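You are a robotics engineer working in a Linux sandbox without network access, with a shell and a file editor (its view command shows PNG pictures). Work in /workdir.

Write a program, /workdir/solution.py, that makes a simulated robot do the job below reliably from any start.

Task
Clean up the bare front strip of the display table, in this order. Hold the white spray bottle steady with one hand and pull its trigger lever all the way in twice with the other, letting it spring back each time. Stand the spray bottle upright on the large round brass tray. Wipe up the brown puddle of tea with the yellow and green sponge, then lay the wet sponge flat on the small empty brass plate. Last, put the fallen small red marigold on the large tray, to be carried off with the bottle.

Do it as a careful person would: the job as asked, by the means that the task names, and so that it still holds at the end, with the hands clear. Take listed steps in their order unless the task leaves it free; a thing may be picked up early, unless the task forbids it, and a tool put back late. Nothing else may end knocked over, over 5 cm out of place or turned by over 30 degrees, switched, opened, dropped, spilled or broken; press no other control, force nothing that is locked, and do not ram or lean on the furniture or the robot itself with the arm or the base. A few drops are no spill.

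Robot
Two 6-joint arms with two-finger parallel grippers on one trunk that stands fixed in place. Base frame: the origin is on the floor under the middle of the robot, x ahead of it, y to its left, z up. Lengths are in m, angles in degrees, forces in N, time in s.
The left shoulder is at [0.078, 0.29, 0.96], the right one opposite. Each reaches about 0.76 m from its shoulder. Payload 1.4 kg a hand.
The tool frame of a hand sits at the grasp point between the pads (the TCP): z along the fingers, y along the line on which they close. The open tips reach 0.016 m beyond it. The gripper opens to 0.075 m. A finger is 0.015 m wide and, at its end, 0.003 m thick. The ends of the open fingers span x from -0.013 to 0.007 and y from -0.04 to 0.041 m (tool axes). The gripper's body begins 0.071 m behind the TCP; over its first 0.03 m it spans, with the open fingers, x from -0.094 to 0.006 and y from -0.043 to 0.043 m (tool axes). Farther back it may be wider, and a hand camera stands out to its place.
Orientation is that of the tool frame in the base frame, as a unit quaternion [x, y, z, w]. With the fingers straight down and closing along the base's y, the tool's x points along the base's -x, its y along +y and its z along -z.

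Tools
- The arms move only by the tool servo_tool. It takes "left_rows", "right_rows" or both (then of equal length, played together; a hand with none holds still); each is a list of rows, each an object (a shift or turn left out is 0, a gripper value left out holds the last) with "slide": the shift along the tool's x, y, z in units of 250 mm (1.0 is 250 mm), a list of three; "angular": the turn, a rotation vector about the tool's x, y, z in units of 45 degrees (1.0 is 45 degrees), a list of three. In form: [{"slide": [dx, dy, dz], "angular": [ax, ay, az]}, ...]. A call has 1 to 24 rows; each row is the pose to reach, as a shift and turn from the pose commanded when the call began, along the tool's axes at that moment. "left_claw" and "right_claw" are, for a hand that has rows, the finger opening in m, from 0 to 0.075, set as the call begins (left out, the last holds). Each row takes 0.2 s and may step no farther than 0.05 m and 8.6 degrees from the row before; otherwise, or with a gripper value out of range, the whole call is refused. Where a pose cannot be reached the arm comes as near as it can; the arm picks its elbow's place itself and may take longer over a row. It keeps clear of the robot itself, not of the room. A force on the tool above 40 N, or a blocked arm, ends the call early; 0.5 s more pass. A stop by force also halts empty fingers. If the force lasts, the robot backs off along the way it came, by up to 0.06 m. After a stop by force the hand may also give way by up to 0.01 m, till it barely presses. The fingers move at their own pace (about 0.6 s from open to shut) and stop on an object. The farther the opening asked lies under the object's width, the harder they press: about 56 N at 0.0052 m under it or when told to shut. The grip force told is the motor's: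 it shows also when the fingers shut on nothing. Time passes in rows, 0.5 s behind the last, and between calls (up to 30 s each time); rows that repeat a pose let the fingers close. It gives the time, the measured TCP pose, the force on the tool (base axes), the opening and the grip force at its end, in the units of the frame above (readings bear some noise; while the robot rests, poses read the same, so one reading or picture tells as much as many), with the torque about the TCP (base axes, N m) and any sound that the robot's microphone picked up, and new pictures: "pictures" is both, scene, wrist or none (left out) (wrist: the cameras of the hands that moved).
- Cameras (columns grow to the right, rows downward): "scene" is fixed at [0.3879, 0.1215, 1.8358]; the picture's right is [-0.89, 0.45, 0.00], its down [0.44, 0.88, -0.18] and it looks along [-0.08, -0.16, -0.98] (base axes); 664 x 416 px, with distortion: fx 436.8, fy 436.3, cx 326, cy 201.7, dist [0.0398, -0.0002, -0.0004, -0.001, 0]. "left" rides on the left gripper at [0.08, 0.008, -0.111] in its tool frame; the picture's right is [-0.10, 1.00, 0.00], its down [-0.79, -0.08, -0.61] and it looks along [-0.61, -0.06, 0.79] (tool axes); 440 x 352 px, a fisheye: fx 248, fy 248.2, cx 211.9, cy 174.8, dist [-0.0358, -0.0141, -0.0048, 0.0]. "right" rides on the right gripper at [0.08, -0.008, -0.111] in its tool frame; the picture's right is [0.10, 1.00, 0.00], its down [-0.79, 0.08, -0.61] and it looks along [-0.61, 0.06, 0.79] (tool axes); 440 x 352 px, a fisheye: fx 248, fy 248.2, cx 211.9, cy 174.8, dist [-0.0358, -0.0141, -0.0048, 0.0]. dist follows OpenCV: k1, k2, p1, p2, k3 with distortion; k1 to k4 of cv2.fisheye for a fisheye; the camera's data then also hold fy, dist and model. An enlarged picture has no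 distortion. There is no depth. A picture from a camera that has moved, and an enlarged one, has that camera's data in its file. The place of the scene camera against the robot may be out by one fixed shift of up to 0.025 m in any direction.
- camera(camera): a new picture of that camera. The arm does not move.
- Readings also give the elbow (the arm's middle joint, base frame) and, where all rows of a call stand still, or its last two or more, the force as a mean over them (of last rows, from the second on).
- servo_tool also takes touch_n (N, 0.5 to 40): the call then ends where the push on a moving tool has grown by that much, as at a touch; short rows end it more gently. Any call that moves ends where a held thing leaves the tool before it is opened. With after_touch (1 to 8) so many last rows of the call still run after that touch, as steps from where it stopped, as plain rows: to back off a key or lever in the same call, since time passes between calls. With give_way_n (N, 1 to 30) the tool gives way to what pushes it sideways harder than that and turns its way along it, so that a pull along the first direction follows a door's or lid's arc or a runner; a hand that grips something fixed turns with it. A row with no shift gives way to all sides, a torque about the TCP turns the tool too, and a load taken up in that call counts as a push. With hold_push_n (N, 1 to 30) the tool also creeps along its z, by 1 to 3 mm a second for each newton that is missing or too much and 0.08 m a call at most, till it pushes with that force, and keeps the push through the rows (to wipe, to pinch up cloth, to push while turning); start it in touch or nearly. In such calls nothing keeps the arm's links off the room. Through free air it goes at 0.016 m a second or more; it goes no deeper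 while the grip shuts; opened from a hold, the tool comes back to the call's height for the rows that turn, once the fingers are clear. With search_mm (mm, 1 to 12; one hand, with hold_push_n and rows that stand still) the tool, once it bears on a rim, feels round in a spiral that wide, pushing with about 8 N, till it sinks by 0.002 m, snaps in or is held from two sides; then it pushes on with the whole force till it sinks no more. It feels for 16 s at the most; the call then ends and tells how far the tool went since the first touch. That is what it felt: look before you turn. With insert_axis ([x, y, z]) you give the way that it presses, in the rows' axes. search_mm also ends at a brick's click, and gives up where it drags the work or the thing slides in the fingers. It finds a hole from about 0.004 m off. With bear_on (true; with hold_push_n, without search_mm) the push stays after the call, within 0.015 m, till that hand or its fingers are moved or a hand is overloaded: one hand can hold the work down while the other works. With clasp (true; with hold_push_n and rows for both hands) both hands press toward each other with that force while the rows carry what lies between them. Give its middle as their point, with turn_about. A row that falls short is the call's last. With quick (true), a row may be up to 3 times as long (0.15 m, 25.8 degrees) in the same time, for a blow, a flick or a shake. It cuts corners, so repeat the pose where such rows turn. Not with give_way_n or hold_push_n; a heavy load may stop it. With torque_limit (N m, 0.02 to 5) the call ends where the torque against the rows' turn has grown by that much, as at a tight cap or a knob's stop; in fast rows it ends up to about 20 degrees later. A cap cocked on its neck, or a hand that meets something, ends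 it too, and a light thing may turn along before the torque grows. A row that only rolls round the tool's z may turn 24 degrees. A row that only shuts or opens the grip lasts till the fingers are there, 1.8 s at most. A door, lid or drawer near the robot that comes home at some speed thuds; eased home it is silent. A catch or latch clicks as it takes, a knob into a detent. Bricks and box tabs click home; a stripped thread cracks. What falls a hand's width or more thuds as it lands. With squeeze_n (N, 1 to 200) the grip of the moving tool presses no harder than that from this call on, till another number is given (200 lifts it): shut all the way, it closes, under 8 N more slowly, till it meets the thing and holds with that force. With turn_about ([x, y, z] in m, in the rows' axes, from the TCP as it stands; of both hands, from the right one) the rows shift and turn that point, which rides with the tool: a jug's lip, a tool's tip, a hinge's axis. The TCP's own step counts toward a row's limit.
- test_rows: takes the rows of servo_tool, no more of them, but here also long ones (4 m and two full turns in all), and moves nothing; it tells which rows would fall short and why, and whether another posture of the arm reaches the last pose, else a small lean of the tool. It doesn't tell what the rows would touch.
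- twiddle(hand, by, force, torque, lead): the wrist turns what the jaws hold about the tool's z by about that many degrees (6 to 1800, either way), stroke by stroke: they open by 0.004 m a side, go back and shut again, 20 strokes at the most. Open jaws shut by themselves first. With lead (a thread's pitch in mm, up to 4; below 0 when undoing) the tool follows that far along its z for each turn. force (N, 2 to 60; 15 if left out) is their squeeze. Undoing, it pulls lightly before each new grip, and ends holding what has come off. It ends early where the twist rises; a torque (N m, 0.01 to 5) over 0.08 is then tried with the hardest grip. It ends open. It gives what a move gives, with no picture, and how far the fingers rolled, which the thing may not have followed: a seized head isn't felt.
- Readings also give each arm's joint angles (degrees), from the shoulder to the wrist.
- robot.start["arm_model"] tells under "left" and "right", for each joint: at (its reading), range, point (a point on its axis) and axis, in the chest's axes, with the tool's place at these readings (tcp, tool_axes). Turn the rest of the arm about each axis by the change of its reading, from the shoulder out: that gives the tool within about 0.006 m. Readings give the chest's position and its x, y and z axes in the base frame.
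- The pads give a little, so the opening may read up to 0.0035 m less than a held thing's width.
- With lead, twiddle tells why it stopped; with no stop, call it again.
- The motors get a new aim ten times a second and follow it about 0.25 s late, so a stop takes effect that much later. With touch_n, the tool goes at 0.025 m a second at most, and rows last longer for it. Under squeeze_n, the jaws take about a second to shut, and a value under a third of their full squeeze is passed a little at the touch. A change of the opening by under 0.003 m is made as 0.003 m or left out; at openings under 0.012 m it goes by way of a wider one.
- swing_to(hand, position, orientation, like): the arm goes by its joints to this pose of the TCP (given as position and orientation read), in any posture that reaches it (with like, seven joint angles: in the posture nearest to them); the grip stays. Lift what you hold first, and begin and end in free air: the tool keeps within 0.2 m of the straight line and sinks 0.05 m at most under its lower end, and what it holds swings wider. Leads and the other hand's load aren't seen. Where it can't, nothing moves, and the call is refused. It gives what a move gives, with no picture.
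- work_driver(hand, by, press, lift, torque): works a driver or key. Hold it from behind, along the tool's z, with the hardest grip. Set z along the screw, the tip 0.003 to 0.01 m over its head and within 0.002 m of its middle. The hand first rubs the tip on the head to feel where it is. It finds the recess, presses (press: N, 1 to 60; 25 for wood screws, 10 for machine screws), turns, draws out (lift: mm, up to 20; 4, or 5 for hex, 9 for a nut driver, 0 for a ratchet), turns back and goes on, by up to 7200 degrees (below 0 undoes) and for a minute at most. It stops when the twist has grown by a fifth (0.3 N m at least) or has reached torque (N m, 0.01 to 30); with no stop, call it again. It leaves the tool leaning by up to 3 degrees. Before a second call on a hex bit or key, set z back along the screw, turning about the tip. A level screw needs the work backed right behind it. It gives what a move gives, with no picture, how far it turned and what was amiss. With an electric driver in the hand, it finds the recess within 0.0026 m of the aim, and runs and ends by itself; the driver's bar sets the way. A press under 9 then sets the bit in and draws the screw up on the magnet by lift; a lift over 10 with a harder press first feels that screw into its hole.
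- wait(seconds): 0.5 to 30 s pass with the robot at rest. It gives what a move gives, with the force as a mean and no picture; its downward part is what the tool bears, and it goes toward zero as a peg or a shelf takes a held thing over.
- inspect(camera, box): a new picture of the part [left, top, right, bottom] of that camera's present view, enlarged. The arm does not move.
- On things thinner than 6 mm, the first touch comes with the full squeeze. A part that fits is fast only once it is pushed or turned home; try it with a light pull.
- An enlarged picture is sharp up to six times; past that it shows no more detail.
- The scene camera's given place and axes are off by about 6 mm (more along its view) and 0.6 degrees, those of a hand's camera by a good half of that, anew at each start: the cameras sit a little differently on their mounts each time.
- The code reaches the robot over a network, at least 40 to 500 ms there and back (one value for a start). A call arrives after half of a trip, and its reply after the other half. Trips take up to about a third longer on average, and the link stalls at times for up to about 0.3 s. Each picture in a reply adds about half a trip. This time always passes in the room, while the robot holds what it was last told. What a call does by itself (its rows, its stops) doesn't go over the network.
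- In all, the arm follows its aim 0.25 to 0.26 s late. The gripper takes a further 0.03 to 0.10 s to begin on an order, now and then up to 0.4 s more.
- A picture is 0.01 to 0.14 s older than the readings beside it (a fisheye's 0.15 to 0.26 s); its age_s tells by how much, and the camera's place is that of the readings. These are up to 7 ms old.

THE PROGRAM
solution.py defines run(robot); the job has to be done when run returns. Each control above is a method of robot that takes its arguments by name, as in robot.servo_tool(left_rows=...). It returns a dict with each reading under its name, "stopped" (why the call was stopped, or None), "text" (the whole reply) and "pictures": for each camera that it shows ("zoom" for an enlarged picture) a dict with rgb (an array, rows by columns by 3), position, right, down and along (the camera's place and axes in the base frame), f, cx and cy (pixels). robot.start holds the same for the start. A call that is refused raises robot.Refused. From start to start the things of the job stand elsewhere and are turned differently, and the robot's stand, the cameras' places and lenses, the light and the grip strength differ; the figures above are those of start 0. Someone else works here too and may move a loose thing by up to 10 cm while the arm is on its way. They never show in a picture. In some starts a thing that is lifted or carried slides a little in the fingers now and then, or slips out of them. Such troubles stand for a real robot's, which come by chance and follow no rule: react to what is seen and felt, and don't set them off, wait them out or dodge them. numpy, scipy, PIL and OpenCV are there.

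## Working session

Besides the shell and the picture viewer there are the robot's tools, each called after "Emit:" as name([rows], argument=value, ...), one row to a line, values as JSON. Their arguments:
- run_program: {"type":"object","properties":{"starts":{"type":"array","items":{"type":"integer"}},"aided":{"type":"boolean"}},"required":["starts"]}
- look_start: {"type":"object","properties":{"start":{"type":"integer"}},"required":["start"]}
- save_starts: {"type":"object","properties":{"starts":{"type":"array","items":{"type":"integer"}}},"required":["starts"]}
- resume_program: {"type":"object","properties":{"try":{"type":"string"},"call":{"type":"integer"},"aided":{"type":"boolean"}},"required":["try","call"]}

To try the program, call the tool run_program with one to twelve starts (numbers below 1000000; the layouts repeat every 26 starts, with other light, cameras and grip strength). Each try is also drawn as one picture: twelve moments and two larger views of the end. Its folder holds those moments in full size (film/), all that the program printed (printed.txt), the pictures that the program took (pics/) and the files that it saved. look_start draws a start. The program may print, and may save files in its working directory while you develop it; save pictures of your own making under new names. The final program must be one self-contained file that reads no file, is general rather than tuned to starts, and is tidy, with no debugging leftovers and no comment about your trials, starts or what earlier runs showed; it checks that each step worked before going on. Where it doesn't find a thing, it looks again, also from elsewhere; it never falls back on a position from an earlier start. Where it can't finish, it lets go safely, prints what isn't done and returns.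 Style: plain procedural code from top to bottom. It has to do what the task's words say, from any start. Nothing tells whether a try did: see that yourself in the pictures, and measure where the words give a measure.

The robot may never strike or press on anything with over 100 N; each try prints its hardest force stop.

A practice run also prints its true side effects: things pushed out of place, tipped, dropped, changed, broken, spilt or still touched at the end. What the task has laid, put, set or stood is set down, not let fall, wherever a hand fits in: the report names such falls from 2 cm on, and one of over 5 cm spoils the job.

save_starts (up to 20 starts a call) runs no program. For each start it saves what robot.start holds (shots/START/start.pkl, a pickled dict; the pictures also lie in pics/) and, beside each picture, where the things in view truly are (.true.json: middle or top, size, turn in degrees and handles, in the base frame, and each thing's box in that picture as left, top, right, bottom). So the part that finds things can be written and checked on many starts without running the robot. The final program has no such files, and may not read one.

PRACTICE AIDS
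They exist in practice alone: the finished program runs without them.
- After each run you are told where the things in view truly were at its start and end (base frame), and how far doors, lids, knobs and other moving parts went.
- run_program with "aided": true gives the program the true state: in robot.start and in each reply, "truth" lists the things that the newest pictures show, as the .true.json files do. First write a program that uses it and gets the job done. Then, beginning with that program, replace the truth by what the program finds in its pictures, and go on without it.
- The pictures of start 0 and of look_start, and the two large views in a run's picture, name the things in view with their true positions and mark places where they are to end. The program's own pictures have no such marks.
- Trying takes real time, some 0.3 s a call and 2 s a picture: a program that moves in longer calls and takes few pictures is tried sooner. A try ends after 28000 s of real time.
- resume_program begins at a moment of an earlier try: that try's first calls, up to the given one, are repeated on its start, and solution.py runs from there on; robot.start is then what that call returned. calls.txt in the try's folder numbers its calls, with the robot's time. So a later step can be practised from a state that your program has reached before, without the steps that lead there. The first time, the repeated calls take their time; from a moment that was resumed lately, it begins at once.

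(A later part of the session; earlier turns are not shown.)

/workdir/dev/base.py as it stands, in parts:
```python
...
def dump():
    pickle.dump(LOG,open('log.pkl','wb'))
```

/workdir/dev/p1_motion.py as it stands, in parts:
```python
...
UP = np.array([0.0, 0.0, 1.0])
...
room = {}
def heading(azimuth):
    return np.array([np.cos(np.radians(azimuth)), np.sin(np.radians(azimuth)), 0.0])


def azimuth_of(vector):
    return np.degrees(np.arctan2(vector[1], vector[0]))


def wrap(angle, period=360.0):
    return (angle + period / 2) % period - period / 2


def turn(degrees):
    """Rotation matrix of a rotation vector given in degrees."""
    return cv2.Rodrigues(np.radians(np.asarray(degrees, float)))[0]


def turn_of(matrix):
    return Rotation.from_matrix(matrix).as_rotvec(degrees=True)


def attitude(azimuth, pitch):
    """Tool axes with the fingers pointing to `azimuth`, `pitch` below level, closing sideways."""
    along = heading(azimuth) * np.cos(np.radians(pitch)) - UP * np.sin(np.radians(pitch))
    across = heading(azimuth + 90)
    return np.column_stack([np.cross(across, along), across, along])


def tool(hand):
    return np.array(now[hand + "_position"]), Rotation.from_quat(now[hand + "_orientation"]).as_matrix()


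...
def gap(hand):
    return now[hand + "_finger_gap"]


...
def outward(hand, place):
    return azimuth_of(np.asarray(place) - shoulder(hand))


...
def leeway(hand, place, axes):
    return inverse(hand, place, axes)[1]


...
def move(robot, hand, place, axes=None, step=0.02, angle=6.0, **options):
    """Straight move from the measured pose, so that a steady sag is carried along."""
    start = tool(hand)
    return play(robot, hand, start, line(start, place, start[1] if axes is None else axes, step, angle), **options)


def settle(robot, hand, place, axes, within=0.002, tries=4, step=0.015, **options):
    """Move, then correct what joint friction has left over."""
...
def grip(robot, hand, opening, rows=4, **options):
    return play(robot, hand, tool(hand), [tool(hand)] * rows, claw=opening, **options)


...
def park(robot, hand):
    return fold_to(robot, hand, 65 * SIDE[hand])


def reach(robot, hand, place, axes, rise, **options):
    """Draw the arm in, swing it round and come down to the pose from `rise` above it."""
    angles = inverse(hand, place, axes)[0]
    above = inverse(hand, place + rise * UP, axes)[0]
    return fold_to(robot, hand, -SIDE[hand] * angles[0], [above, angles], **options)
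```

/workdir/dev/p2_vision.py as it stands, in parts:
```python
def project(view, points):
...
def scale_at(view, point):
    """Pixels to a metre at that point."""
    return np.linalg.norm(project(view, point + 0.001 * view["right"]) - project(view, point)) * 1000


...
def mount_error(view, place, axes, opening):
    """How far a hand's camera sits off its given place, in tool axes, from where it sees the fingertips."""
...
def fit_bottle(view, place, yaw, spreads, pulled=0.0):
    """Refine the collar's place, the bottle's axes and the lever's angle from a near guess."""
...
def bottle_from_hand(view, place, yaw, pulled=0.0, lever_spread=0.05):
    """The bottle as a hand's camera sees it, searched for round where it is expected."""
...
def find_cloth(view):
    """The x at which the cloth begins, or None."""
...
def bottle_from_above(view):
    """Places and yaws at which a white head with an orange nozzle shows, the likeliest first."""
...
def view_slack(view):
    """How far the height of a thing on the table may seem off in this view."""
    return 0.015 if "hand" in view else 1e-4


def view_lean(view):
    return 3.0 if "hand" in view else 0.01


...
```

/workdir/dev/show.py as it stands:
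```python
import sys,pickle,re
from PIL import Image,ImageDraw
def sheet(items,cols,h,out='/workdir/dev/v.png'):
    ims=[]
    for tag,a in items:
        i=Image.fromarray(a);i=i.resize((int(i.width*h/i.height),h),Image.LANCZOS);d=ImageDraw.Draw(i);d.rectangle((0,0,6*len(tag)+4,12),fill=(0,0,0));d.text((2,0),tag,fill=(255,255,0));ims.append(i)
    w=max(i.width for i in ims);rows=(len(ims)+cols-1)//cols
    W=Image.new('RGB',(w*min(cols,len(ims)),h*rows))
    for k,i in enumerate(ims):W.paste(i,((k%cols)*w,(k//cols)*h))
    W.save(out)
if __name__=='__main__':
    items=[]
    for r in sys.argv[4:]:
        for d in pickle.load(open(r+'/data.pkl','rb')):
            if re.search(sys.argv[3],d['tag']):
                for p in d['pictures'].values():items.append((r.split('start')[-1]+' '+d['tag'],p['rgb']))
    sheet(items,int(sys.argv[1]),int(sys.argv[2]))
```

View /workdir/dev/v.png

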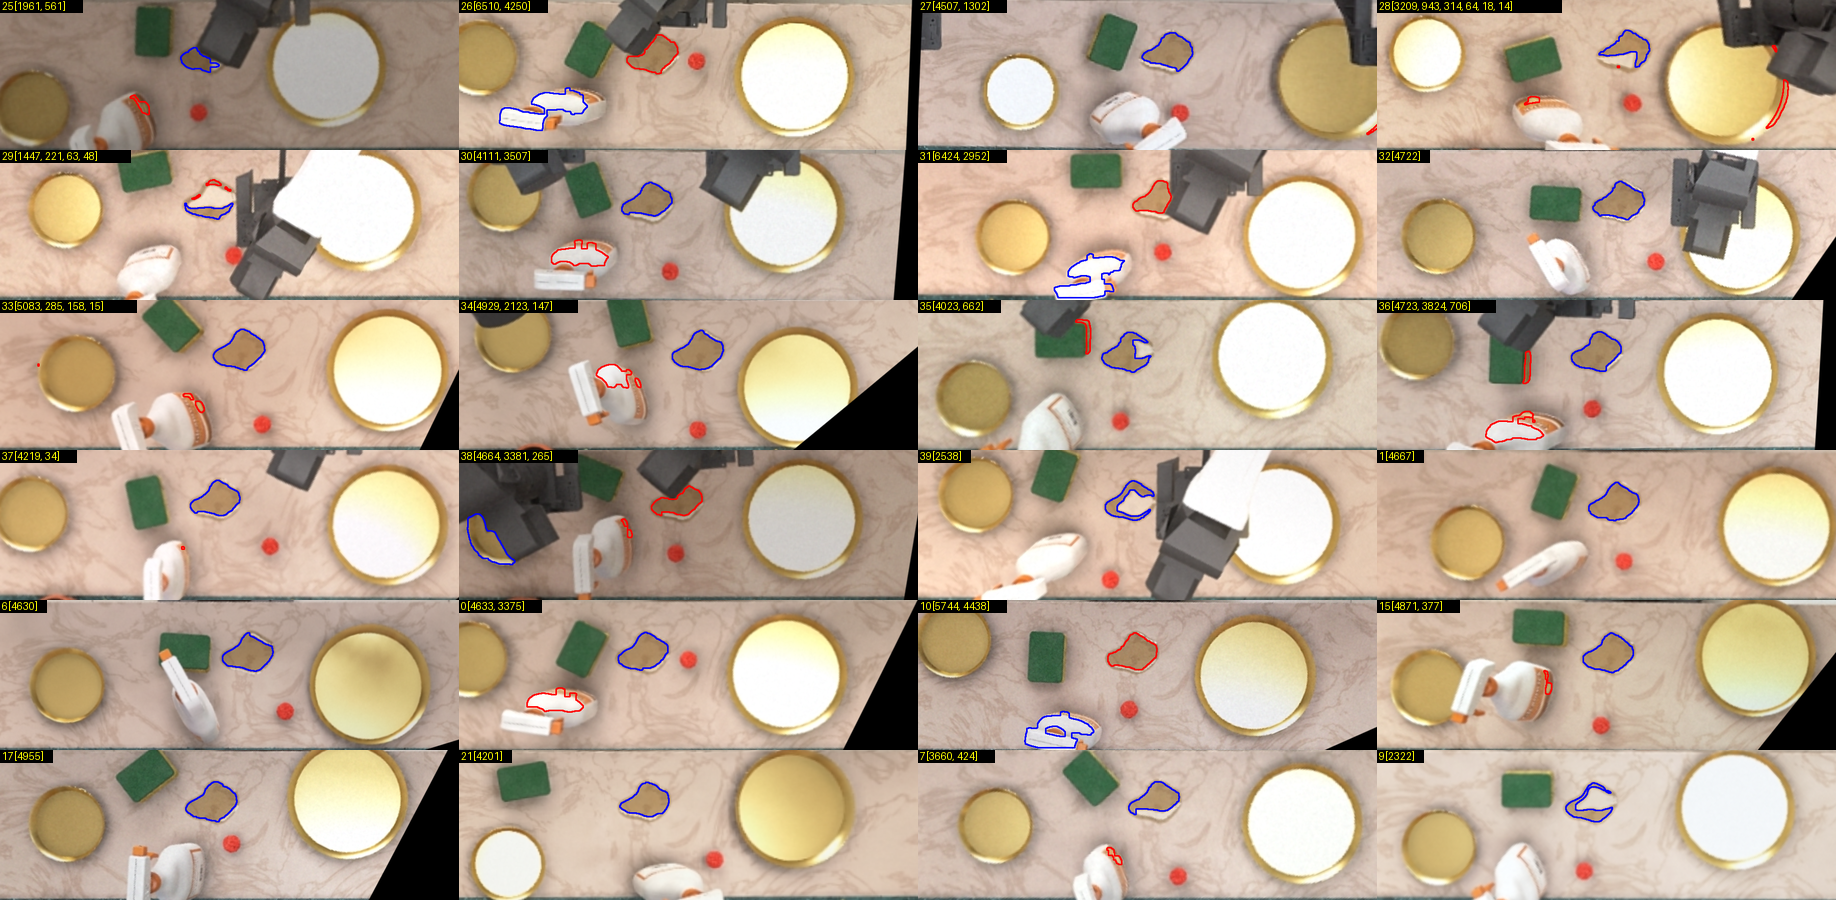

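```bash
cd /workdir && cat > dev/p3_task.py <<'E'


def look(robot, camera, around=None, half=0.08):
    """A new picture; with `around`, enlarged to `half` metres on each side of that point."""
    view = robot.camera(camera=camera)["pictures"][camera]
    if camera in SIDE and room[camera] is None and gap(camera) > 0.07:
        room[camera] = mount_error(view, *tool(camera), gap(camera))
    if around is not None:
        middle, size = project(view, around), half * scale_at(view, around)
        limit = np.array(view["rgb"].shape[1::-1])
        box = np.r_[np.clip(middle - size, 0, limit - 40), np.clip(middle + size, 40, limit)]
        view = robot.inspect(camera=camera, box=[int(edge) for edge in box])["pictures"]["zoom"]
    if camera in SIDE:
        error = np.zeros(3) if room[camera] is None else room[camera]
        view = dict(view, position=view["position"] + tool(camera)[1] @ error, hand=(*tool(camera), gap(camera)))
    return view


def find_bottle(robot, camera, view):
    tried = []
    for guess, _ in bottle_from_above(view):
        if len(tried) < 3 and all(np.linalg.norm(guess - other) > 0.08 for other in tried):
            tried.append(guess)
            close = look(robot, camera, guess - 0.03 * UP, 0.16)
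            for place, yaw in bottle_from_above(close)[:3]:
                found = fit_bottle(close, place, yaw, [0.01, 0.01, view_slack(close), 15, *[view_lean(close)] * 2, 0.01])
                if found and found["match"][0] > 0.6 and found["match"][1] > 0.8:
                    return found
    return None


def bottle_near(robot, hand, bottle, lever_spread=0.05):
    view = look(robot, hand, bottle["place"] + 0.012 * UP)
    found = bottle_from_hand(view, bottle["place"], bottle["yaw"], bottle["pulled"], lever_spread)
    note("bottle_near", hand, found)
    return found if found and found["match"][0] > 0.5 and found["match"][1] > 0.4 else None


def head_point(bottle):
    return bottle["place"] + 0.008 * heading(bottle["yaw"]) + 0.036 * UP


def head_leeway(hand, place, azimuth, pitch):
    return min(leeway(hand, place - back * heading(azimuth), attitude(azimuth, pitch)) for back in (0.0, 0.11))


def plan_head_grip(bottle):
    """The hand, azimuth and pitch for taking the bottle by its head; the left hand if it can."""
    options = [(abs(skew) + 12 * (hand == "right") + 0.4 * (25 - pitch), hand, wrap(bottle["yaw"] + facing + skew), pitch)
               for hand in SIDE for facing in (0, 180) for skew in range(-24, 25, 6) for pitch in (25, 15)]
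    for _, hand, azimuth, pitch in sorted(options):
        if (abs(wrap(azimuth - outward(hand, bottle["place"]))) < 85
                and head_leeway(hand, head_point(bottle), azimuth, pitch) > 4):
            return hand, azimuth, pitch
    return None


def let_go(robot, hand, opening=0.075):
    """Open the fingers and draw the hand back and up."""
    grip(robot, hand, opening, 5)
    place, axes = tool(hand)
    move(robot, hand, place - 0.10 * axes[:, 2] + 0.01 * UP)


def take_bottle(robot, hand, bottle, azimuth, pitch):
    axes = attitude(azimuth, pitch)
    reach(robot, hand, head_point(bottle) - 0.12 * heading(azimuth), axes, 0.0, claw=0.075)
    for back in (0.085, 0.0):
        bottle = bottle_near(robot, hand, bottle)
        if bottle is None or not settle(robot, hand, head_point(bottle) - back * heading(azimuth), axes, touch_n=25):
            let_go(robot, hand)
            return None
    grip(robot, hand, 0.0, 6, squeeze_n=200)
    if not 0.017 < gap(hand) < 0.03:
        let_go(robot, hand)
        return None
    return bottle_in_hand(robot, hand, bottle)


def bottle_in_hand(robot, hand, bottle):
    facing = azimuth_of(tool(hand)[1][:, 2])
    yaw = facing + 180 * (abs(wrap(bottle["yaw"] - facing)) > 90)
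    guess = dict(bottle, yaw=yaw, place=tool(hand)[0] - 0.008 * heading(yaw) - 0.036 * UP)
    bottle_near(robot, hand, guess)
    return guess


def bear_down(robot, hand, deepest, step=0.005):
    """Lower the hand in small steps until what it holds rests on something."""
    while tool(hand)[0][2] > deepest:
        before = tool(hand)[0]
        if not move(robot, hand, before - step * UP):
            return False
        if before[2] - tool(hand)[0][2] < 0.3 * step:
            return True
    return False


def turn_bottle(robot, hand, bottle, azimuth):
    """Lift the held bottle a little, turn it on the spot until the fingers point to `azimuth`, and stand it again."""
    place, axes = tool(hand)
    change = wrap(azimuth - azimuth_of(axes[:, 2]))
    if abs(change) < 6:
        return bottle
    goal = bottle["place"] + turn(UP * change) @ (place - bottle["place"])
    if not (settle(robot, hand, place + 0.008 * UP, axes, 0.003, 3)
            and settle(robot, hand, goal + 0.008 * UP, turn(UP * change) @ axes, 0.003, 3, angle=4.0)):
        return None
    bear_down(robot, hand, place[2] - 0.02)
    return dict(bottle, yaw=bottle["yaw"] + change)


def lever_point(bottle, azimuth):
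    return bottle["place"] + 0.017 * heading(bottle["yaw"]) - 0.014 * UP - 0.004 * heading(azimuth)


def pull_trigger(robot, bottle, times):
    """Pinch the lever against the neck with the right hand. Gives the number of full pulls that sprang back."""
    azimuth = azimuth_of(tool("left")[1][:, 2]) + 90
    axes = attitude(azimuth, 0)
    reach(robot, "right", lever_point(bottle, azimuth) - 0.11 * heading(azimuth), axes, 0.0, claw=0.075)
    done = 0
    for back in (0.06, 0.035, 0.0):
        bottle = bottle_near(robot, "right", bottle)
        if bottle is None or not settle(robot, "right", lever_point(bottle, azimuth) - back * heading(azimuth), axes,
                                        0.0015):
            break
    else:
        for _ in range(times):
            bottle_near(robot, "right", bottle, 10)
            grip(robot, "right", 0.0, 8, squeeze_n=200)
            bottle_near(robot, "right", dict(bottle, pulled=18), 10)
            grip(robot, "right", 0.075, 5)
            done += 1
    move(robot, "right", tool("right")[0] - 0.1 * heading(azimuth))
    park(robot, "right")
    return done


def run(robot):
    now.update(robot.start)
    for hand in SIDE:
        room[hand] = mount_error(robot.start["pictures"][hand], *tool(hand), gap(hand))
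        park(robot, hand)
    for _ in range(3):
        view = look(robot, "scene")
        room["cloth"] = find_cloth(view)
        bottle = find_bottle(robot, "scene", view)
        note("bottle", bottle)
        hand, azimuth, pitch = plan_head_grip(bottle)
        note("plan", hand, azimuth, pitch)
        bottle = take_bottle(robot, hand, bottle, azimuth, pitch)
        if bottle and hand == "right":
            goal = max(range(-50, 11, 5), key=lambda option: min(
                head_leeway(side, head_point(bottle), option, pitch) for side in SIDE))
            turn_bottle(robot, hand, bottle, goal)
            let_go(robot, hand)
        elif bottle:
            bottle = turn_bottle(robot, hand, bottle, -45)
            pull_trigger(robot, bottle, 2)
            let_go(robot, hand)
            break
        park(robot, hand)
E
cat > dev/p4_dev.py <<'E'


import pickle
np.set_printoptions(precision=4, suppress=True, linewidth=220)
DATA = []


def brief(value):
    if isinstance(value, dict):
        return "{" + " ".join(f"{k}={brief(v)}" for k, v in value.items() if k != "axes") + (
            " rot=" + str(np.round(turn_of(value["axes"] @ turn(-UP * value["yaw"])), 1)) if "axes" in value else "") + "}"
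    if isinstance(value, (float, np.floating)):
        return f"{value:.4g}"
    if isinstance(value, (tuple, list)):
        return "(" + " ".join(brief(v) for v in value) + ")"
    return str(value)


def note(*what):
    print("   #", *[brief(w) for w in what])


class Logged:
    def __init__(self, robot):
        self.robot, self.start, self.Refused, self.count = robot, robot.start, robot.Refused, 0

    def __getattr__(self, name):
        def call(**options):
            import inspect
            reply = getattr(self.robot, name)(**options)
            self.count += 1
            who = [f.function for f in inspect.stack()[1:5] if f.function not in ("play", "move", "sweep", "call")][:2]
            text = f"{self.count} {reply.get('time_s', 0):.1f} {'<'.join(who)}"
            for hand in SIDE:
                if hand + "_rows" in options:
                    rows = options[hand + "_rows"]
                    want = tool(hand)[0] + tool(hand)[1] @ np.array(rows[-1]["slide"]) * 0.25
                    axes = Rotation.from_quat(reply[hand + "_orientation"]).as_matrix()
                    text += (f" {hand[0]} n{len(rows)} at {np.array(reply[hand + '_position'])} err {np.round((reply[hand + '_position'] - want) * 1000, 1)}"
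                             f" az {azimuth_of(axes[:, 1]) - 90:.1f} p {-np.degrees(np.arcsin(axes[2, 2])):.1f} r {np.degrees(np.arcsin(axes[2, 1])):.1f}"
                             f" F {reply[hand + '_contact_force']} gap {reply[hand + '_finger_gap']} {reply[hand + '_grip_force']}")
            if reply.get("stopped"):
                text += " STOP " + str(reply["stopped"])
            extra = [l for l in reply["text"].splitlines() if not l.startswith(("left_", "right_", "chest", "time_s", "stopped")) and name == "servo_tool"]
            text += " | ".join([""] + extra)[:300]
            if reply.get("pictures"):
                DATA.append(dict(tag=f"{self.count} {name} {options.get('camera')} {who[-1]}", pictures=reply["pictures"], truth=reply.get("truth"),
                                 now={k: v for k, v in now.items() if k not in ("pictures", "truth", "text", "arm_model")}, room=dict(room)))
                text += f" {name} {options.get('camera')}"
                if name == "camera":
                    for t in reply.get("truth") or []:
                        if t["name"] in ("spray bottle", "sponge", "red marigold"):
                            text += f" T:{t['name'][:5]} {t['centre']} y{t.get('yaw')} t{t.get('tilt')}"
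                        if t["name"] == "spray bottle trigger":
                            text += f" trig {t['now']}"
            print(text)
            return reply
        return call


plain_run = run


def run(robot):
    try:
        plain_run(Logged(robot))
    finally:
        pickle.dump(DATA, open("data.pkl", "wb"))
E
cat > dev/build.sh <<'E'
#!/bin/bash
# dev build (with logging); "final" strips note(...) lines and the logging wrapper
cd /workdir
if [ "$1" = final ]; then cat dev/p1_motion.py dev/p2_vision.py dev/p3_task.py | grep -v '^ *note(' > solution.py
else cat dev/p1_motion.py dev/p2_vision.py dev/p3_task.py dev/p4_dev.py > solution.py; fi
python3 -m py_compile solution.py && wc -l solution.py
E
chmod +x dev/build.sh; dev/build.sh
```

```text
831 solution.py
```

Emit:
run_program(starts=[1,0], aided=true)

```text
start 1: the program ran to its end; ended at 75 s after 59 calls; force stops 0; side effects: sponge was laid on the spill, not wiped over it; picture: runs/008_start1/film.png
truly, at the start (base frame, m): spray bottle middle [0.516, -0.032, 0.885], turned 122.0 degrees; spray bottle trigger middle [0.536, -0.063, 0.975], turned to -0.0 degrees (shut 0.0, open 20.0); large brass tray middle [0.445, 0.386, 0.76], turned -81.0 degrees; sponge middle [0.38, -0.042, 0.766]; empty brass plate middle [0.477, -0.212, 0.758], turned 128.0 degrees; red marigold middle [0.513, 0.09, 0.762], turned -176.0 degrees; clay dancer figurine middle [0.641, 0.387, 0.823], turned 2.0 degrees; carousel switch middle [0.674, -0.429, 0.802], turned to -0.0 degrees (shut 0.0, open 24.0); umbrella switch middle [0.674, -0.382, 0.802], turned to -0.0 degrees (shut 0.0, open 24.0); lights switch middle [0.675, -0.476, 0.802], turned to 24.0 degrees (shut 0.0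, open 24.0); swing switch middle [0.674, -0.335, 0.802], turned to -0.0 degrees (shut 0.0, open 24.0); yellow sari doll middle [0.666, 0.051, 0.841], turned 90.0 degrees
truly, at the end (base frame, m): spray bottle middle [0.52, -0.022, 0.885], turned 137.0 degrees; spray bottle trigger middle [0.547, -0.047, 0.975], turned to -0.0 degrees (shut 0.0, open 20.0); large brass tray middle [0.445, 0.386, 0.76], turned -81.0 degrees; sponge middle [0.38, -0.042, 0.766]; empty brass plate middle [0.477, -0.212, 0.758], turned 128.0 degrees; red marigold middle [0.513, 0.09, 0.762], turned -176.0 degrees; yellow sari doll middle [0.666, 0.051, 0.841], turned 90.0 degrees; canopy tassel middle [0.848, 0.044, 1.008], turned to 0.0 degrees (shut -60.0, open 60.0); small potted plant middle [0.647, -0.164, 0.825], turned -90.0 degrees; canopy tassel middle [0.867, 0.017, 1.005], turned to 0.0 degrees (shut -60.0, open 60.0); rose-frocked doll rider middle [0.856, 0.028, 0.868], turned to -0.0 degrees (shut -70.0, open 70.0)
truly, parts that move: spray bottle trigger turns from 0 (shut) to 20 (open) degrees: -0 at the start, -0 to 20 on the way, -0 at the end; carousel switch turns from 0 (shut) to 24 (open) degrees: -0 at the start, -0 to -0 on the way, -0 at the end; umbrella switch turns from 0 (shut) to 24 (open) degrees: -0 at the start, -0 to -0 on the way, -0 at the end; lights switch turns from 0 (shut) to 24 (open) degrees: 24 at the start, 24 to 24 on the way, 24 at the end; swing switch turns from 0 (shut) to 24 (open) degrees: -0 at the start, -0 to -0 on the way, -0 at the end; rose-frocked doll rider turns from -70 (shut) to 70 (open) degrees: -0 at the start, -0 to -0 on the way, -0 at the end; blue-frocked doll rider turns from -70 (shut) to 70 (open) degrees: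 -0 at the start, -0 to -0 on the way, -0 at the end; umbrella ride canopy turns from 0 (shut) to 360 (open) degrees: -0 at the start, -0 to -0 on the way, -0 at the end
.7, 0.8] gap 0.0528 53.6 | right joints allow a turn about the tool's z of: [110.0, -110.0] | heard: click
47 0.0 look<bottle_near camera right T:spray [0.52, -0.023, 0.885] y137.0 t0 trig 20.0 T:spong [0.38, -0.042, 0.766] yNone tNone T:red m [0.513, 0.09, 0.762] y-176.0 t0
48 0.0 look<bottle_near inspect right
   # bottle_near right {place=[0.4665 0.0805 0.8711] yaw=-47.14 pulled=18 match=(0.2095 0.9301) rot=[0.1 0.1 0.1]}
49 58.4 grip<pull_trigger r n5 at [ 0.5167 -0.0401  0.9701] err [ 4.7 -6.8  1. ] az 44.3 p 0.6 r 0.3 F [-3.1, -4.7, -0.3] gap 0.0745 0.0 | right joints allow a turn about the tool's z of: [110.0, -110.0]
50 0.0 look<bottle_near camera right T:spray [0.52, -0.023, 0.885] y137.0 t0 trig -0.0 T:spong [0.38, -0.042, 0.766] yNone tNone T:red m [0.513, 0.09, 0.762] y-176.0 t0
51 0.0 look<bottle_near inspect right
   # bottle_near right {place=[ 0.52   -0.0051  0.997 ] yaw=-50.21 pulled=-3.973 match=(0.8266 0.4401) rot=[10.3 -4.6  4.1]}
52 61.5 grip<pull_trigger r n8 at [ 0.5119 -0.0327  0.9694] err [-4.8  7.4 -0.7] az 45.6 p 0.7 r 1.0 F [-3.4, -2.6, 0.6] gap 0.0528 53.7 | right joints allow a turn about the tool's z of: [110.0, -110.0] | heard: click
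53 0.0 look<bottle_near camera right T:spray [0.521, -0.023, 0.885] y137.0 t0 trig 20.0 T:spong [0.38, -0.042, 0.766] yNone tNone T:red m [0.513, 0.09, 0.762] y-176.0 t0
54 0.0 look<bottle_near inspect right
   # bottle_near right {place=[0.4645 0.0799 0.8717] yaw=-47.56 pulled=18 match=(0.2951 0.9417) rot=[0.  1.3 0.7]}
55 64.1 grip<pull_trigger r n5 at [ 0.5172 -0.0395  0.9703] err [ 5.3 -6.8  0.9] az 43.9 p 0.5 r 0.3 F [-1.5, -3.6, 0.5] gap 0.0745 0.1 | right joints allow a turn about the tool's z of: [110.0, -110.0]
56 65.9 pull_trigger<run r n6 at [ 0.451  -0.1018  0.977 ] err [4.6 8.4 6.7] az 45.0 p -0.9 r -0.6 F [4.7, 3.3, -3.6] gap 0.0749 0.1 | right joints allow a turn about the tool's z of: [110.0, -100.0]
57 70.9 fold_to<park r n21 at [ 0.1454 -0.4925  1.0665] err [-3.3 -2.2 -3.9] az -65.0 p 59.7 r 0.3 F [2.5, 0.3, 0.6] gap 0.0749 0.1 | right joints allow a turn about the tool's z of: [130.0, -130.0]
58 72.9 grip<let_go l n5 at [ 0.5277 -0.0475  1.0257] err [-0.9 -6.5 11.1] az -43.8 p 23.7 r 1.0 F [1.9, -0.4, -0.4] gap 0.0749 0.0 | left joints allow a turn about the tool's z of: [110.0, -120.0]
59 74.8 let_go<run l n6 at [0.4635 0.0121 1.0879] err [ 2.4 -3.3 12. ] az -44.2 p 21.5 r 1.0 F [2.7, -2.3, 0.3] gap 0.0749 0.1 | left joints allow a turn about the tool's z of: [110.0, -120.0]

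start 0: the program ran to its end; ended at 93 s after 57 calls; force stops 0; side effects: sponge was laid on the spill, not wiped over it; picture: runs/008_start0/film.png
truly, at the start (base frame, m): spray bottle middle [0.498, -0.168, 0.885], turned -98.0 degrees; spray bottle trigger middle [0.503, -0.131, 0.975], turned to -0.0 degrees (shut 0.0, open 20.0); large brass tray middle [0.441, 0.246, 0.76], turned 166.0 degrees; sponge middle [0.392, -0.143, 0.766]; empty brass plate middle [0.41, -0.361, 0.758], turned -59.0 degrees; red marigold middle [0.413, 0.058, 0.762], turned -113.0 degrees; clay dancer figurine middle [0.641, 0.287, 0.823], turned 2.0 degrees; yellow sari doll middle [0.655, -0.049, 0.841], turned 90.0 degrees
truly, at the end (base frame, m): spray bottle middle [0.513, -0.143, 0.885], turned -43.0 degrees; spray bottle trigger middle [0.486, -0.118, 0.975], turned to -0.0 degrees (shut 0.0, open 20.0); large brass tray middle [0.441, 0.246, 0.76], turned 166.0 degrees; sponge middle [0.386, -0.144, 0.766]; empty brass plate middle [0.41, -0.361, 0.758], turned -59.0 degrees; red marigold middle [0.413, 0.058, 0.762], turned -113.0 degrees; yellow sari doll middle [0.655, -0.049, 0.841], turned 90.0 degrees; small potted plant middle [0.636, -0.264, 0.825], turned -90.0 degrees; canopy tassel middle [0.848, -0.056, 1.008], turned to 0.0 degrees (shut -60.0, open 60.0); canopy tassel middle [0.866, -0.083, 1.005], turned to 0.0 degrees (shut -60.0, open 60.0)
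truly, parts that move: spray bottle trigger turns from 0 (shut) to 20 (open) degrees: -0 at the start, -0 to 20 on the way, -0 at the end; rose-frocked doll rider turns from -70 (shut) to 70 (open) degrees: -0 at the start, -0 to -0 on the way, -0 at the end; blue-frocked doll rider turns from -70 (shut) to 70 (open) degrees: -0 at the start, -0 to -0 on the way, -0 at the end; umbrella ride canopy turns from 0 (shut) to 360 (open) degrees: -0 at the start, -0 to -0 on the way, -0 at the end; black-hatted doll rider turns from -70 (shut) to 70 (open) degrees: 0 at the start, 0 to 0 on the way, 0 at the end; floral-frocked doll rider turns from -70 (shut) to 70 (open) degrees: -0 at the start, -0 to -0 on the way, -0 at the end; swing switch turns from 0 (shut) to 24 (open) degrees: -0 at the start, -0 to -0 on the way, -0 at the end; blonde doll's right arm turns from 0 (shut) to 130 (open) degrees: 61.5 at the start, 61.5 to 61.5 on the way, 61.5 at the end
0.0521 56.0 | right joints allow a turn about the tool's z of: [110.0, -90.0] | heard: click
45 0.0 look<bottle_near camera right T:spray [0.504, -0.156, 0.886] y-44.0 t4 trig 20.0 T:spong [0.386, -0.144, 0.766] yNone tNone T:red m [0.413, 0.058, 0.762] y-113.0 t0
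46 0.0 look<bottle_near inspect right
   # bottle_near right {place=[ 0.7259 -0.241   0.9407] yaw=143.2 pulled=43.07 match=(0.4125 0.04028) rot=[ 2.5 12.6  7.4]}
47 73.7 grip<pull_trigger r n5 at [ 0.4918 -0.1549  0.9482] err [-3.5  6.4 -0.3] az 45.4 p 0.1 r -0.1 F [-3.7, -0.4, 1.7] gap 0.0749 0.1 | right joints allow a turn about the tool's z of: [110.0, -90.0]
48 0.0 look<bottle_near camera right T:spray [0.506, -0.154, 0.886] y-44.0 t4 trig -0.0 T:spong [0.386, -0.144, 0.766] yNone tNone T:red m [0.413, 0.058, 0.762] y-113.0 t0
49 0.0 look<bottle_near inspect right
   # bottle_near right {place=[ 0.6988 -0.3169  1.0914] yaw=138.1 pulled=56.17 match=(0 0.5853) rot=[-3.2  6.9  1.4]}
50 77.9 grip<pull_trigger r n8 at [ 0.4957 -0.1606  0.9479] err [ 3.9 -5.7 -0.3] az 43.6 p 0.2 r -0.3 F [-2.7, -1.4, 0.4] gap 0.0521 56.0 | right joints allow a turn about the tool's z of: [110.0, -90.0] | heard: click
51 0.0 look<bottle_near camera right T:spray [0.504, -0.155, 0.886] y-44.0 t5 trig 20.0 T:spong [0.386, -0.144, 0.766] yNone tNone T:red m [0.413, 0.058, 0.762] y-113.0 t0
52 0.0 look<bottle_near inspect right
   # bottle_near right {place=[ 0.7264 -0.2481  0.9445] yaw=136.2 pulled=39.86 match=(0.4243 0.04685) rot=[2.2 9.1 5.5]}
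53 81.5 grip<pull_trigger r n5 at [ 0.4917 -0.1545  0.9481] err [-4.   6.1  0.2] az 45.5 p 0.1 r -0.0 F [-3.6, -0.6, 1.3] gap 0.0749 0.1 | right joints allow a turn about the tool's z of: [110.0, -90.0]
54 83.4 pull_trigger<run r n5 at [ 0.4257 -0.2254  0.9476] err [ 4.6 -0.1 -0.5] az 45.5 p 0.1 r -0.2 F [4.9, 0.1, -2.9] gap 0.075 0.0 | right joints allow a turn about the tool's z of: [100.0, -60.0]
55 88.4 fold_to<park r n20 at [ 0.1442 -0.4874  1.0673] err [-4.6  3.6 -2.2] az -65.2 p 60.6 r 0.1 F [-1.2, 2.6, -4.6] gap 0.075 0.0 | right joints allow a turn about the tool's z of: [130.0, -130.0]
56 90.5 grip<let_go l n5 at [ 0.5001 -0.1657  1.025 ] err [ 2.1 -0.6  4.3] az -42.2 p 13.8 r 2.5 F [2.6, -4.2, -0.2] gap 0.075 0.1 | left joints allow a turn about the tool's z of: [110.0, -120.0]
57 92.6 let_go<run l n6 at [ 0.4294 -0.1012  1.0659] err [1.9 0.  7.1] az -42.0 p 12.6 r 2.7 F [4.3, -4.3, 0.9] gap 0.075 0.1 | left joints allow a turn about the tool's z of: [110.0, -120.0]
```

```bash
cd /workdir && python3 - <<'E'
p=open('dev/p4_dev.py').read()
p=p.replace('print("   #", *[brief(w) for w in what])','print("   #", *[brief(w) for w in what], file=LOG, flush=True)').replace('print(text)','print(text, file=LOG, flush=True)').replace('DATA = []','DATA = []\nLOG = open("log.txt", "w")')
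p=p.replace('"time_s", "stopped"))','"time_s", "stopped", "left j", "right j"))')
open('dev/p4_dev.py','w').write(p)
E
sed -e 's/| [a-z]* joints allow[^]]*]//' -e 's/T:spong.*//' runs/008_start1/printed.txt | grep -v inspect | head -46 | cut -c1-200; echo; sed -e 's/| [a-z]* joints allow[^]]*]//' -e 's/T:spong.*//' runs/008_start0/printed.txt | grep -v inspect | head -52| cut -c1-200;  python3 dev/show.py 6 300 'inspect (left|right)' runs/008_start1 runs/008_start0
```

```text
1 3.6 fold_to<park l n14 at [0.1477 0.4896 1.0723] err [-1.1 -0.7  2.1] az 64.7 p 59.9 r 0.1 F [0.7, 1.7, 3.7] gap 0.0749 0.0 
2 6.5 fold_to<park r n11 at [ 0.15   -0.4924  1.0711] err [ 1.8 -2.2  1. ] az -64.7 p 59.9 r -0.3 F [1.9, 0.4, 0.9] gap 0.0749 0.1 
3 0.0 look<run camera scene T:spray [0.516, -0.032, 0.885] y122.0 t0 trig -0.0 
4 0.0 look<find_bottle camera scene T:spray [0.516, -0.032, 0.885] y122.0 t0 trig -0.0 
   # bottle {place=[ 0.5187 -0.0314  0.969 ] yaw=302.2 pulled=0 match=(0.7891 0.9768) rot=[-0.  0.  0.]}
   # plan left -57.79 25
6 13.8 fold_to<reach l n21 at [0.4612 0.0652 1.0083] err [1.6 0.9 4. ] az -57.0 p 24.7 r 0.3 F [-1.7, 0.9, 1.4] gap 0.0749 0.0 
7 0.0 look<bottle_near camera left T:spray [0.516, -0.032, 0.885] y122.0 t0 trig -0.0 
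   # bottle_near left {place=[ 0.5221 -0.0483  0.9775] yaw=302 pulled=0 match=(0.9434 0.8419) rot=[ 0.2 -1.7  0.3]}
9 17.3 settle<take_bottle l n4 at [0.481  0.0184 1.0116] err [-0.1  1.6 -1.9] az -58.3 p 24.7 r 0.5 F [-3.7, 3.4, -1.2] gap 0.0749 0.0 
10 18.2 settle<take_bottle l n1 at [0.4808 0.0164 1.0112] err [-0.3 -0.4 -2.3] az -57.9 p 25.0 r -0.4 F [-6.0, 4.0, -2.6] gap 0.0749 0.1 
11 19.0 settle<take_bottle l n1 at [0.4809 0.0171 1.0131] err [-0.2  0.3 -0.4] az -57.9 p 25.5 r -0.3 F [-4.0, 2.5, -2.5] gap 0.0749 0.1 
12 0.0 look<bottle_near camera left T:spray [0.516, -0.032, 0.885] y122.0 t0 trig -0.0 
   # bottle_near left {place=[ 0.5199 -0.0447  0.9768] yaw=301.6 pulled=0 match=(0.9468 0.8151) rot=[ 0.3 -1.8  0.3]}
14 23.6 settle<take_bottle l n6 at [ 0.5259 -0.0501  1.0174] err [1.8 1.4 4.6] az -57.8 p 24.3 r 0.2 F [-5.5, 3.3, -1.7] gap 0.0749 0.1 
15 24.6 settle<take_bottle l n1 at [ 0.5239 -0.0527  1.0147] err [-0.2 -1.2  1.9] az -57.6 p 24.8 r 0.2 F [-5.3, 3.1, -1.3] gap 0.0749 0.0 
16 25.4 settle<take_bottle l n1 at [ 0.5244 -0.0518  1.0131] err [ 0.3 -0.3  0.3] az -57.5 p 25.0 r 0.1 F [-3.1, 2.1, 0.9] gap 0.0749 0.0 
17 28.1 grip<take_bottle l n6 at [ 0.525  -0.051   1.0122] err [ 0.6  0.8 -0.9] az -57.5 p 25.2 r 0.4 F [-0.7, 0.1, 1.1] gap 0.0238 53.6 
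18 0.0 look<bottle_near camera left T:spray [0.517, -0.032, 0.885] y123.0 t0 trig -0.0 
   # bottle_near left {place=[ 0.5178 -0.0387  0.9759] yaw=-57.12 pulled=0 match=(0.9535 0.7811) rot=[-1.1 -1.1 -0.1]}
20 29.6 settle<turn_bottle l n1 at [ 0.5257 -0.0505  1.0126] err [ 0.7  0.5 -7.6] az -57.6 p 25.6 r 0.6 F [-5.2, 2.6, -4.2] gap 0.0238 53.9 
21 30.4 settle<turn_bottle l n1 at [ 0.5241 -0.0499  1.0134] err [-0.9  1.1 -6.8] az -57.6 p 26.2 r 0.3 F [-3.4, 0.8, -5.6] gap 0.0238 54.3 
22 31.3 settle<turn_bottle l n1 at [ 0.5241 -0.05    1.0139] err [-0.9  1.  -6.3] az -57.6 p 26.1 r 0.3 F [-1.4, 0.2, -4.4] gap 0.0238 53.9 
23 32.8 settle<turn_bottle l n4 at [ 0.5269 -0.0519  1.0146] err [ 0.6 -2.  -5.6] az -45.8 p 26.5 r -0.6 F [3.9, -1.4, -3.2] gap 0.0238 53.9 
24 33.6 settle<turn_bottle l n1 at [ 0.5253 -0.051   1.0152] err [-1.  -1.1 -5. ] az -45.4 p 26.0 r -0.3 F [5.3, -3.4, -3.0] gap 0.0238 53.6 
25 34.5 settle<turn_bottle l n1 at [ 0.5234 -0.0505  1.0148] err [-2.9 -0.6 -5.4] az -45.1 p 25.9 r 0.0 F [1.8, -0.3, -5.2] gap 0.0238 54.2 
26 35.3 bear_down<turn_bottle l n1 at [ 0.5236 -0.0504  1.0145] err [0.2 0.1 4.7] az -45.1 p 25.9 r 0.0 F [3.5, -2.8, -1.9] gap 0.0238 53.8 
27 40.7 fold_to<reach r n23 at [ 0.4539 -0.1359  0.9658] err [2.  0.9 3.7] az 44.5 p -0.3 r 0.1 F [0.2, 0.9, 1.0] gap 0.0749 0.2 
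28 0.0 look<bottle_near camera right T:spray [0.512, -0.034, 0.885] y135.0 t1 trig -0.0 
   # bottle_near right {place=[ 0.5091 -0.0231  0.9883] yaw=-44.65 pulled=0.01171 match=(0.8968 0.6133) rot=[ 5.4 -5.1  1. ]}
30 43.1 settle<pull_trigger r n5 at [ 0.4706 -0.0793  0.9746] err [-5.3  1.   0.3] az 45.3 p -0.5 r 0.1 F [-3.1, -1.5, -1.7] gap 0.0749 0.1 
31 44.0 settle<pull_trigger r n1 at [ 0.4767 -0.0784  0.975 ] err [0.8 1.9 0.7] az 45.3 p -0.1 r -0.3 F [-0.9, -1.1, 1.6] gap 0.0749 0.1 
32 44.8 settle<pull_trigger r n1 at [ 0.478  -0.0798  0.9748] err [2.1 0.5 0.5] az 45.1 p -0.1 r -0.2 F [-3.3, -0.9, 2.6] gap 0.0749 0.1 
33 45.7 settle<pull_trigger r n1 at [ 0.4757 -0.079   0.9727] err [-0.2  1.3 -1.6] az 44.9 p 0.2 r -0.1 F [4.0, 0.1, -3.0] gap 0.0749 0.1 
34 0.0 look<bottle_near camera right T:spray [0.511, -0.034, 0.885] y135.0 t1 trig -0.0 
   # bottle_near right {place=[ 0.5082 -0.0239  0.9881] yaw=-47.59 pulled=0.01064 match=(0.9112 0.5928) rot=[ 3.9 -3.   1. ]}
36 47.4 settle<pull_trigger r n2 at [ 0.4894 -0.0689  0.9751] err [-2.7 -4.9  1. ] az 44.6 p 0.1 r -0.0 F [-3.4, -2.6, 0.4] gap 0.0749 0.0 
37 48.3 settle<pull_trigger r n1 at [ 0.4925 -0.0647  0.9733] err [ 0.4 -0.7 -0.8] az 44.8 p 0.0 r 0.1 F [-4.4, -2.4, 1.1] gap 0.0749 0.1 
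38 0.0 look<bottle_near camera right T:spray [0.511, -0.034, 0.885] y135.0 t1 trig -0.0 
   # bottle_near right {place=[ 0.5066 -0.0231  0.9873] yaw=-47.9 pulled=0.007779 match=(0.9018 0.5594) rot=[ 4.1 -2.7  1.2]}
40 50.1 settle<pull_trigger r n3 at [ 0.5136 -0.0416  0.9692] err [-1.6 -3.1 -4.1] az 45.1 p 0.7 r 0.5 F [-5.8, -5.8, 2.7] gap 0.0749 0.0 
41 51.0 settle<pull_trigger r n1 at [ 0.5156 -0.0398  0.9687] err [ 0.4 -1.3 -4.6] az 45.1 p 0.7 r 0.3 F [-4.2, -4.9, 2.7] gap 0.0749 0.1 
42 51.9 settle<pull_trigger r n1 at [ 0.5158 -0.0394  0.9692] err [ 0.6 -0.9 -4.1] az 44.8 p 0.6 r 0.2 F [-4.5, -5.3, 0.5] gap 0.0749 0.0 
43 52.7 settle<pull_trigger r n1 at [ 0.5158 -0.0389  0.9698] err [ 0.6 -0.4 -3.5] az 44.5 p 0.7 r 0.1 F [-3.8, -4.7, -0.4] gap 0.0749 0.1 
44 0.0 look<bottle_near camera right T:spray [0.519, -0.024, 0.885] y137.0 t0 trig -0.0 
   # bottle_near right {place=[ 0.5185 -0.008   0.9946] yaw=-50.13 pulled=-2.956 match=(0.8282 0.442) rot=[ 8.4 -3.2  3.6]}

1 4.4 fold_to<park l n18 at [0.1503 0.4917 1.0711] err [1.7 1.3 0.7] az 64.6 p 59.8 r 0.4 F [1.0, 0.8, 1.2] gap 0.075 0.0 
2 7.4 fold_to<park r n10 at [ 0.1473 -0.4872  1.0701] err [-1.6  3.3 -0.4] az -65.2 p 60.1 r -0.1 F [-0.8, 1.0, -1.6] gap 0.075 0.0 
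3 0.0 look<run camera scene T:spray [0.498, -0.168, 0.885] y-98.0 t0 trig -0.0 
4 0.0 look<find_bottle camera scene T:spray [0.498, -0.168, 0.885] y-98.0 t0 trig -0.0 
   # bottle {place=[ 0.5123 -0.1808  0.969 ] yaw=83.03 pulled=0.0003686 match=(0.8045 0.9815) rot=[ 0. -0. -0.]}
   # plan left -90.97 15
6 16.8 fold_to<reach l n24 at [ 0.5141 -0.0444  1.0151] err [1.3 4.2 4.7] az -88.2 p 16.2 r -1.0 F [-8.5, 3.4, -2.3] gap 0.075 0.1 
7 18.2 fold_to<reach l n2 at [ 0.5182 -0.0495  1.0126] err [ 0.8 -1.1  2.4] az -90.1 p 14.8 r 0.4 F [-2.6, 1.4, -0.7] gap 0.075 0.1 
8 0.0 look<bottle_near camera left T:spray [0.498, -0.168, 0.885] y-98.0 t0 trig -0.0 
   # bottle_near left {place=[ 0.4928 -0.1819  0.978 ] yaw=82.64 pulled=0.004628 match=(0.853 0.6363) rot=[ 4.4 -0.9  0.8]}
10 22.4 settle<take_bottle l n4 at [ 0.4949 -0.0883  1.0079] err [-0.4  0.6 -6.1] az -91.5 p 15.0 r -0.8 F [-3.4, 2.1, -1.9] gap 0.075 0.1 
11 23.6 settle<take_bottle l n1 at [ 0.4965 -0.0892  1.0084] err [ 1.2 -0.3 -5.6] az -90.9 p 15.4 r -0.5 F [-0.7, 0.2, -2.0] gap 0.075 0.0 
12 24.7 settle<take_bottle l n1 at [ 0.4968 -0.0892  1.0135] err [ 1.5 -0.3 -0.5] az -90.8 p 14.9 r 0.1 F [3.3, -1.8, -1.0] gap 0.075 0.1 
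13 0.0 look<bottle_near camera left T:spray [0.498, -0.168, 0.885] y-98.0 t0 trig -0.0 
   # bottle_near left {place=[ 0.4931 -0.1816  0.98  ] yaw=84.51 pulled=0.008777 match=(0.8338 0.6655) rot=[4.3 0.1 0.3]}
15 30.4 settle<take_bottle l n6 at [ 0.4917 -0.173   1.0323] err [-2.2  0.7 16.3] az -91.0 p 14.1 r 1.8 F [-11.5, 10.2, -2.5] gap 0.075 0.0 
16 32.0 settle<take_bottle l n2 at [ 0.4932 -0.1745  1.0156] err [-0.7 -0.8 -0.4] az -90.8 p 14.9 r -0.2 F [-0.6, 1.1, 0.0] gap 0.075 0.1 
17 34.5 grip<take_bottle l n6 at [ 0.4932 -0.1751  1.0153] err [ 0.  -0.6 -0.3] az -91.2 p 14.8 r -0.2 F [-5.1, 2.9, 0.1] gap 0.0239 56.2 
18 0.0 look<bottle_near camera left T:spray [0.5, -0.169, 0.885] y-92.0 t0 trig -0.0 
   # bottle_near left {place=[ 0.4904 -0.1801  0.9808] yaw=84.81 pulled=0.01115 match=(0.795 0.5309) rot=[ 1.5 -0.7  0.4]}
20 37.0 settle<turn_bottle l n1 at [ 0.4932 -0.1753  1.0157] err [ 0.  -0.2 -7.6] az -91.1 p 15.1 r -0.6 F [-6.8, 5.6, -3.4] gap 0.0239 55.9 
21 38.2 settle<turn_bottle l n1 at [ 0.4931 -0.1749  1.0161] err [-0.1  0.2 -7.2] az -91.3 p 15.7 r -0.6 F [-12.2, 8.3, -4.8] gap 0.0238 55.9 
22 39.3 settle<turn_bottle l n1 at [ 0.495  -0.1747  1.0174] err [ 1.8  0.4 -5.9] az -90.8 p 15.5 r -1.0 F [8.6, -4.1, 0.3] gap 0.0238 56.0 
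23 42.6 settle<turn_bottle l n12 at [ 0.4771 -0.1862  1.021 ] err [-10.3  -8.8  -2.3] az -47.4 p 15.2 r -2.5 F [4.2, -5.9, 0.2] gap 0.0238 56.1 
24 43.8 settle<turn_bottle l n1 at [ 0.4819 -0.1815  1.0206] err [-5.5 -4.1 -2.7] az -45.4 p 15.3 r -1.4 F [-1.9, 0.7, -1.4] gap 0.0238 55.3 
25 45.0 settle<turn_bottle l n1 at [ 0.4854 -0.1781  1.0212] err [-2.  -0.7 -2.1] az -44.8 p 15.0 r -0.7 F [2.9, -8.9, -1.1] gap 0.0238 56.2 
26 46.1 bear_down<turn_bottle l n1 at [ 0.4853 -0.1781  1.0207] err [-0.1  0.   4.5] az -44.7 p 15.1 r -0.7 F [2.7, -7.0, 0.0] gap 0.0238 55.8 
27 51.2 fold_to<reach r n20 at [ 0.4038 -0.2552  0.9671] err [ 3.  -2.6  1.5] az 44.6 p 0.0 r -0.5 F [1.0, -0.4, 2.5] gap 0.075 0.0 
28 0.0 look<bottle_near camera right T:spray [0.489, -0.17, 0.886] y-47.0 t2 trig -0.0 
   # bottle_near right {place=[ 0.5111 -0.1641  0.9608] yaw=135.8 pulled=-0.004755 match=(0.8705 0.5526) rot=[ 5.  -2.1  2.1]}
30 54.7 settle<pull_trigger r n6 at [ 0.4482 -0.1957  0.9449] err [-5.5  1.9 -1.9] az 45.8 p 0.2 r 1.0 F [-2.6, -1.0, 2.7] gap 0.075 0.1 
31 55.8 settle<pull_trigger r n1 at [ 0.4536 -0.1973  0.9467] err [-0.1  0.3 -0.1] az 45.4 p -0.0 r 0.0 F [-2.3, -0.7, 2.4] gap 0.075 0.2 
32 0.0 look<bottle_near camera right T:spray [0.489, -0.17, 0.886] y-47.0 t2 trig -0.0 
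   # bottle_near right {place=[ 0.5078 -0.1673  0.9632] yaw=134.7 pulled=-0.01707 match=(0.8654 0.4188) rot=[ 3.1 -0.9  1.4]}
34 58.6 settle<pull_trigger r n2 at [ 0.4698 -0.1837  0.9525] err [ 1.5 -0.9  3.3] az 44.9 p -0.7 r -0.6 F [0.9, -1.3, -0.8] gap 0.075 0.0 
35 59.8 settle<pull_trigger r n1 at [ 0.4698 -0.1836  0.9512] err [ 1.5 -0.8  2. ] az 44.9 p -0.5 r -0.4 F [-1.2, -0.3, 1.4] gap 0.075 0.0 
36 60.9 settle<pull_trigger r n1 at [ 0.4687 -0.1824  0.9464] err [ 0.4  0.4 -2.8] az 44.9 p 0.5 r 0.2 F [0.8, -1.1, 0.7] gap 0.075 0.0 
37 62.0 settle<pull_trigger r n1 at [ 0.4686 -0.1825  0.9464] err [ 0.3  0.3 -2.8] az 44.9 p 0.4 r 0.2 F [1.9, -0.4, -2.1] gap 0.075 0.1 
38 0.0 look<bottle_near camera right T:spray [0.489, -0.17, 0.886] y-46.0 t2 trig -0.0 
   # bottle_near right {place=[ 0.5065 -0.1667  0.9637] yaw=134.7 pulled=-0.02834 match=(0.867 0.4098) rot=[ 2.6 -0.3  1.4]}
40 64.8 settle<pull_trigger r n3 at [ 0.4877 -0.1597  0.9502] err [-4.  -2.2  0.5] az 45.2 p 0.1 r 0.3 F [-5.1, -3.0, -2.1] gap 0.075 0.0 
41 65.9 settle<pull_trigger r n1 at [ 0.4911 -0.1566  0.9491] err [-0.6  0.9 -0.6] az 45.1 p 0.1 r 0.2 F [-4.2, -1.2, -0.3] gap 0.075 0.0 
42 0.0 look<bottle_near camera right T:spray [0.504, -0.156, 0.886] y-44.0 t4 trig -0.0 
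   # bottle_near right {place=[ 0.5294 -0.142   0.9775] yaw=143 pulled=-5.676 match=(0.7852 0.3598) rot=[ 5.  -8.8 -1.2]}
44 70.1 grip<pull_trigger r n8 at [ 0.4953 -0.1613  0.9485] err [ 4.2 -4.7 -0.6] az 43.5 p 0.2 r -0.5 F [-3.7, -0.9, 1.1] gap 0.0521 56.0  | heard: click
45 0.0 look<bottle_near camera right T:spray [0.504, -0.156, 0.886] y-44.0 t4 trig 20.0 
   # bottle_near right {place=[ 0.7259 -0.241   0.9407] yaw=143.2 pulled=43.07 match=(0.4125 0.04028) rot=[ 2.5 12.6  7.4]}
47 73.7 grip<pull_trigger r n5 at [ 0.4918 -0.1549  0.9482] err [-3.5  6.4 -0.3] az 45.4 p 0.1 r -0.1 F [-3.7, -0.4, 1.7] gap 0.0749 0.1 
48 0.0 look<bottle_near camera right T:spray [0.506, -0.154, 0.886] y-44.0 t4 trig -0.0 
   # bottle_near right {place=[ 0.6988 -0.3169  1.0914] yaw=138.1 pulled=56.17 match=(0 0.5853) rot=[-3.2  6.9  1.4]}
50 77.9 grip<pull_trigger r n8 at [ 0.4957 -0.1606  0.9479] err [ 3.9 -5.7 -0.3] az 43.6 p 0.2 r -0.3 F [-2.7, -1.4, 0.4] gap 0.0521 56.0  | heard: click
51 0.0 look<bottle_near camera right T:spray [0.504, -0.155, 0.886] y-44.0 t5 trig 20.0 
```

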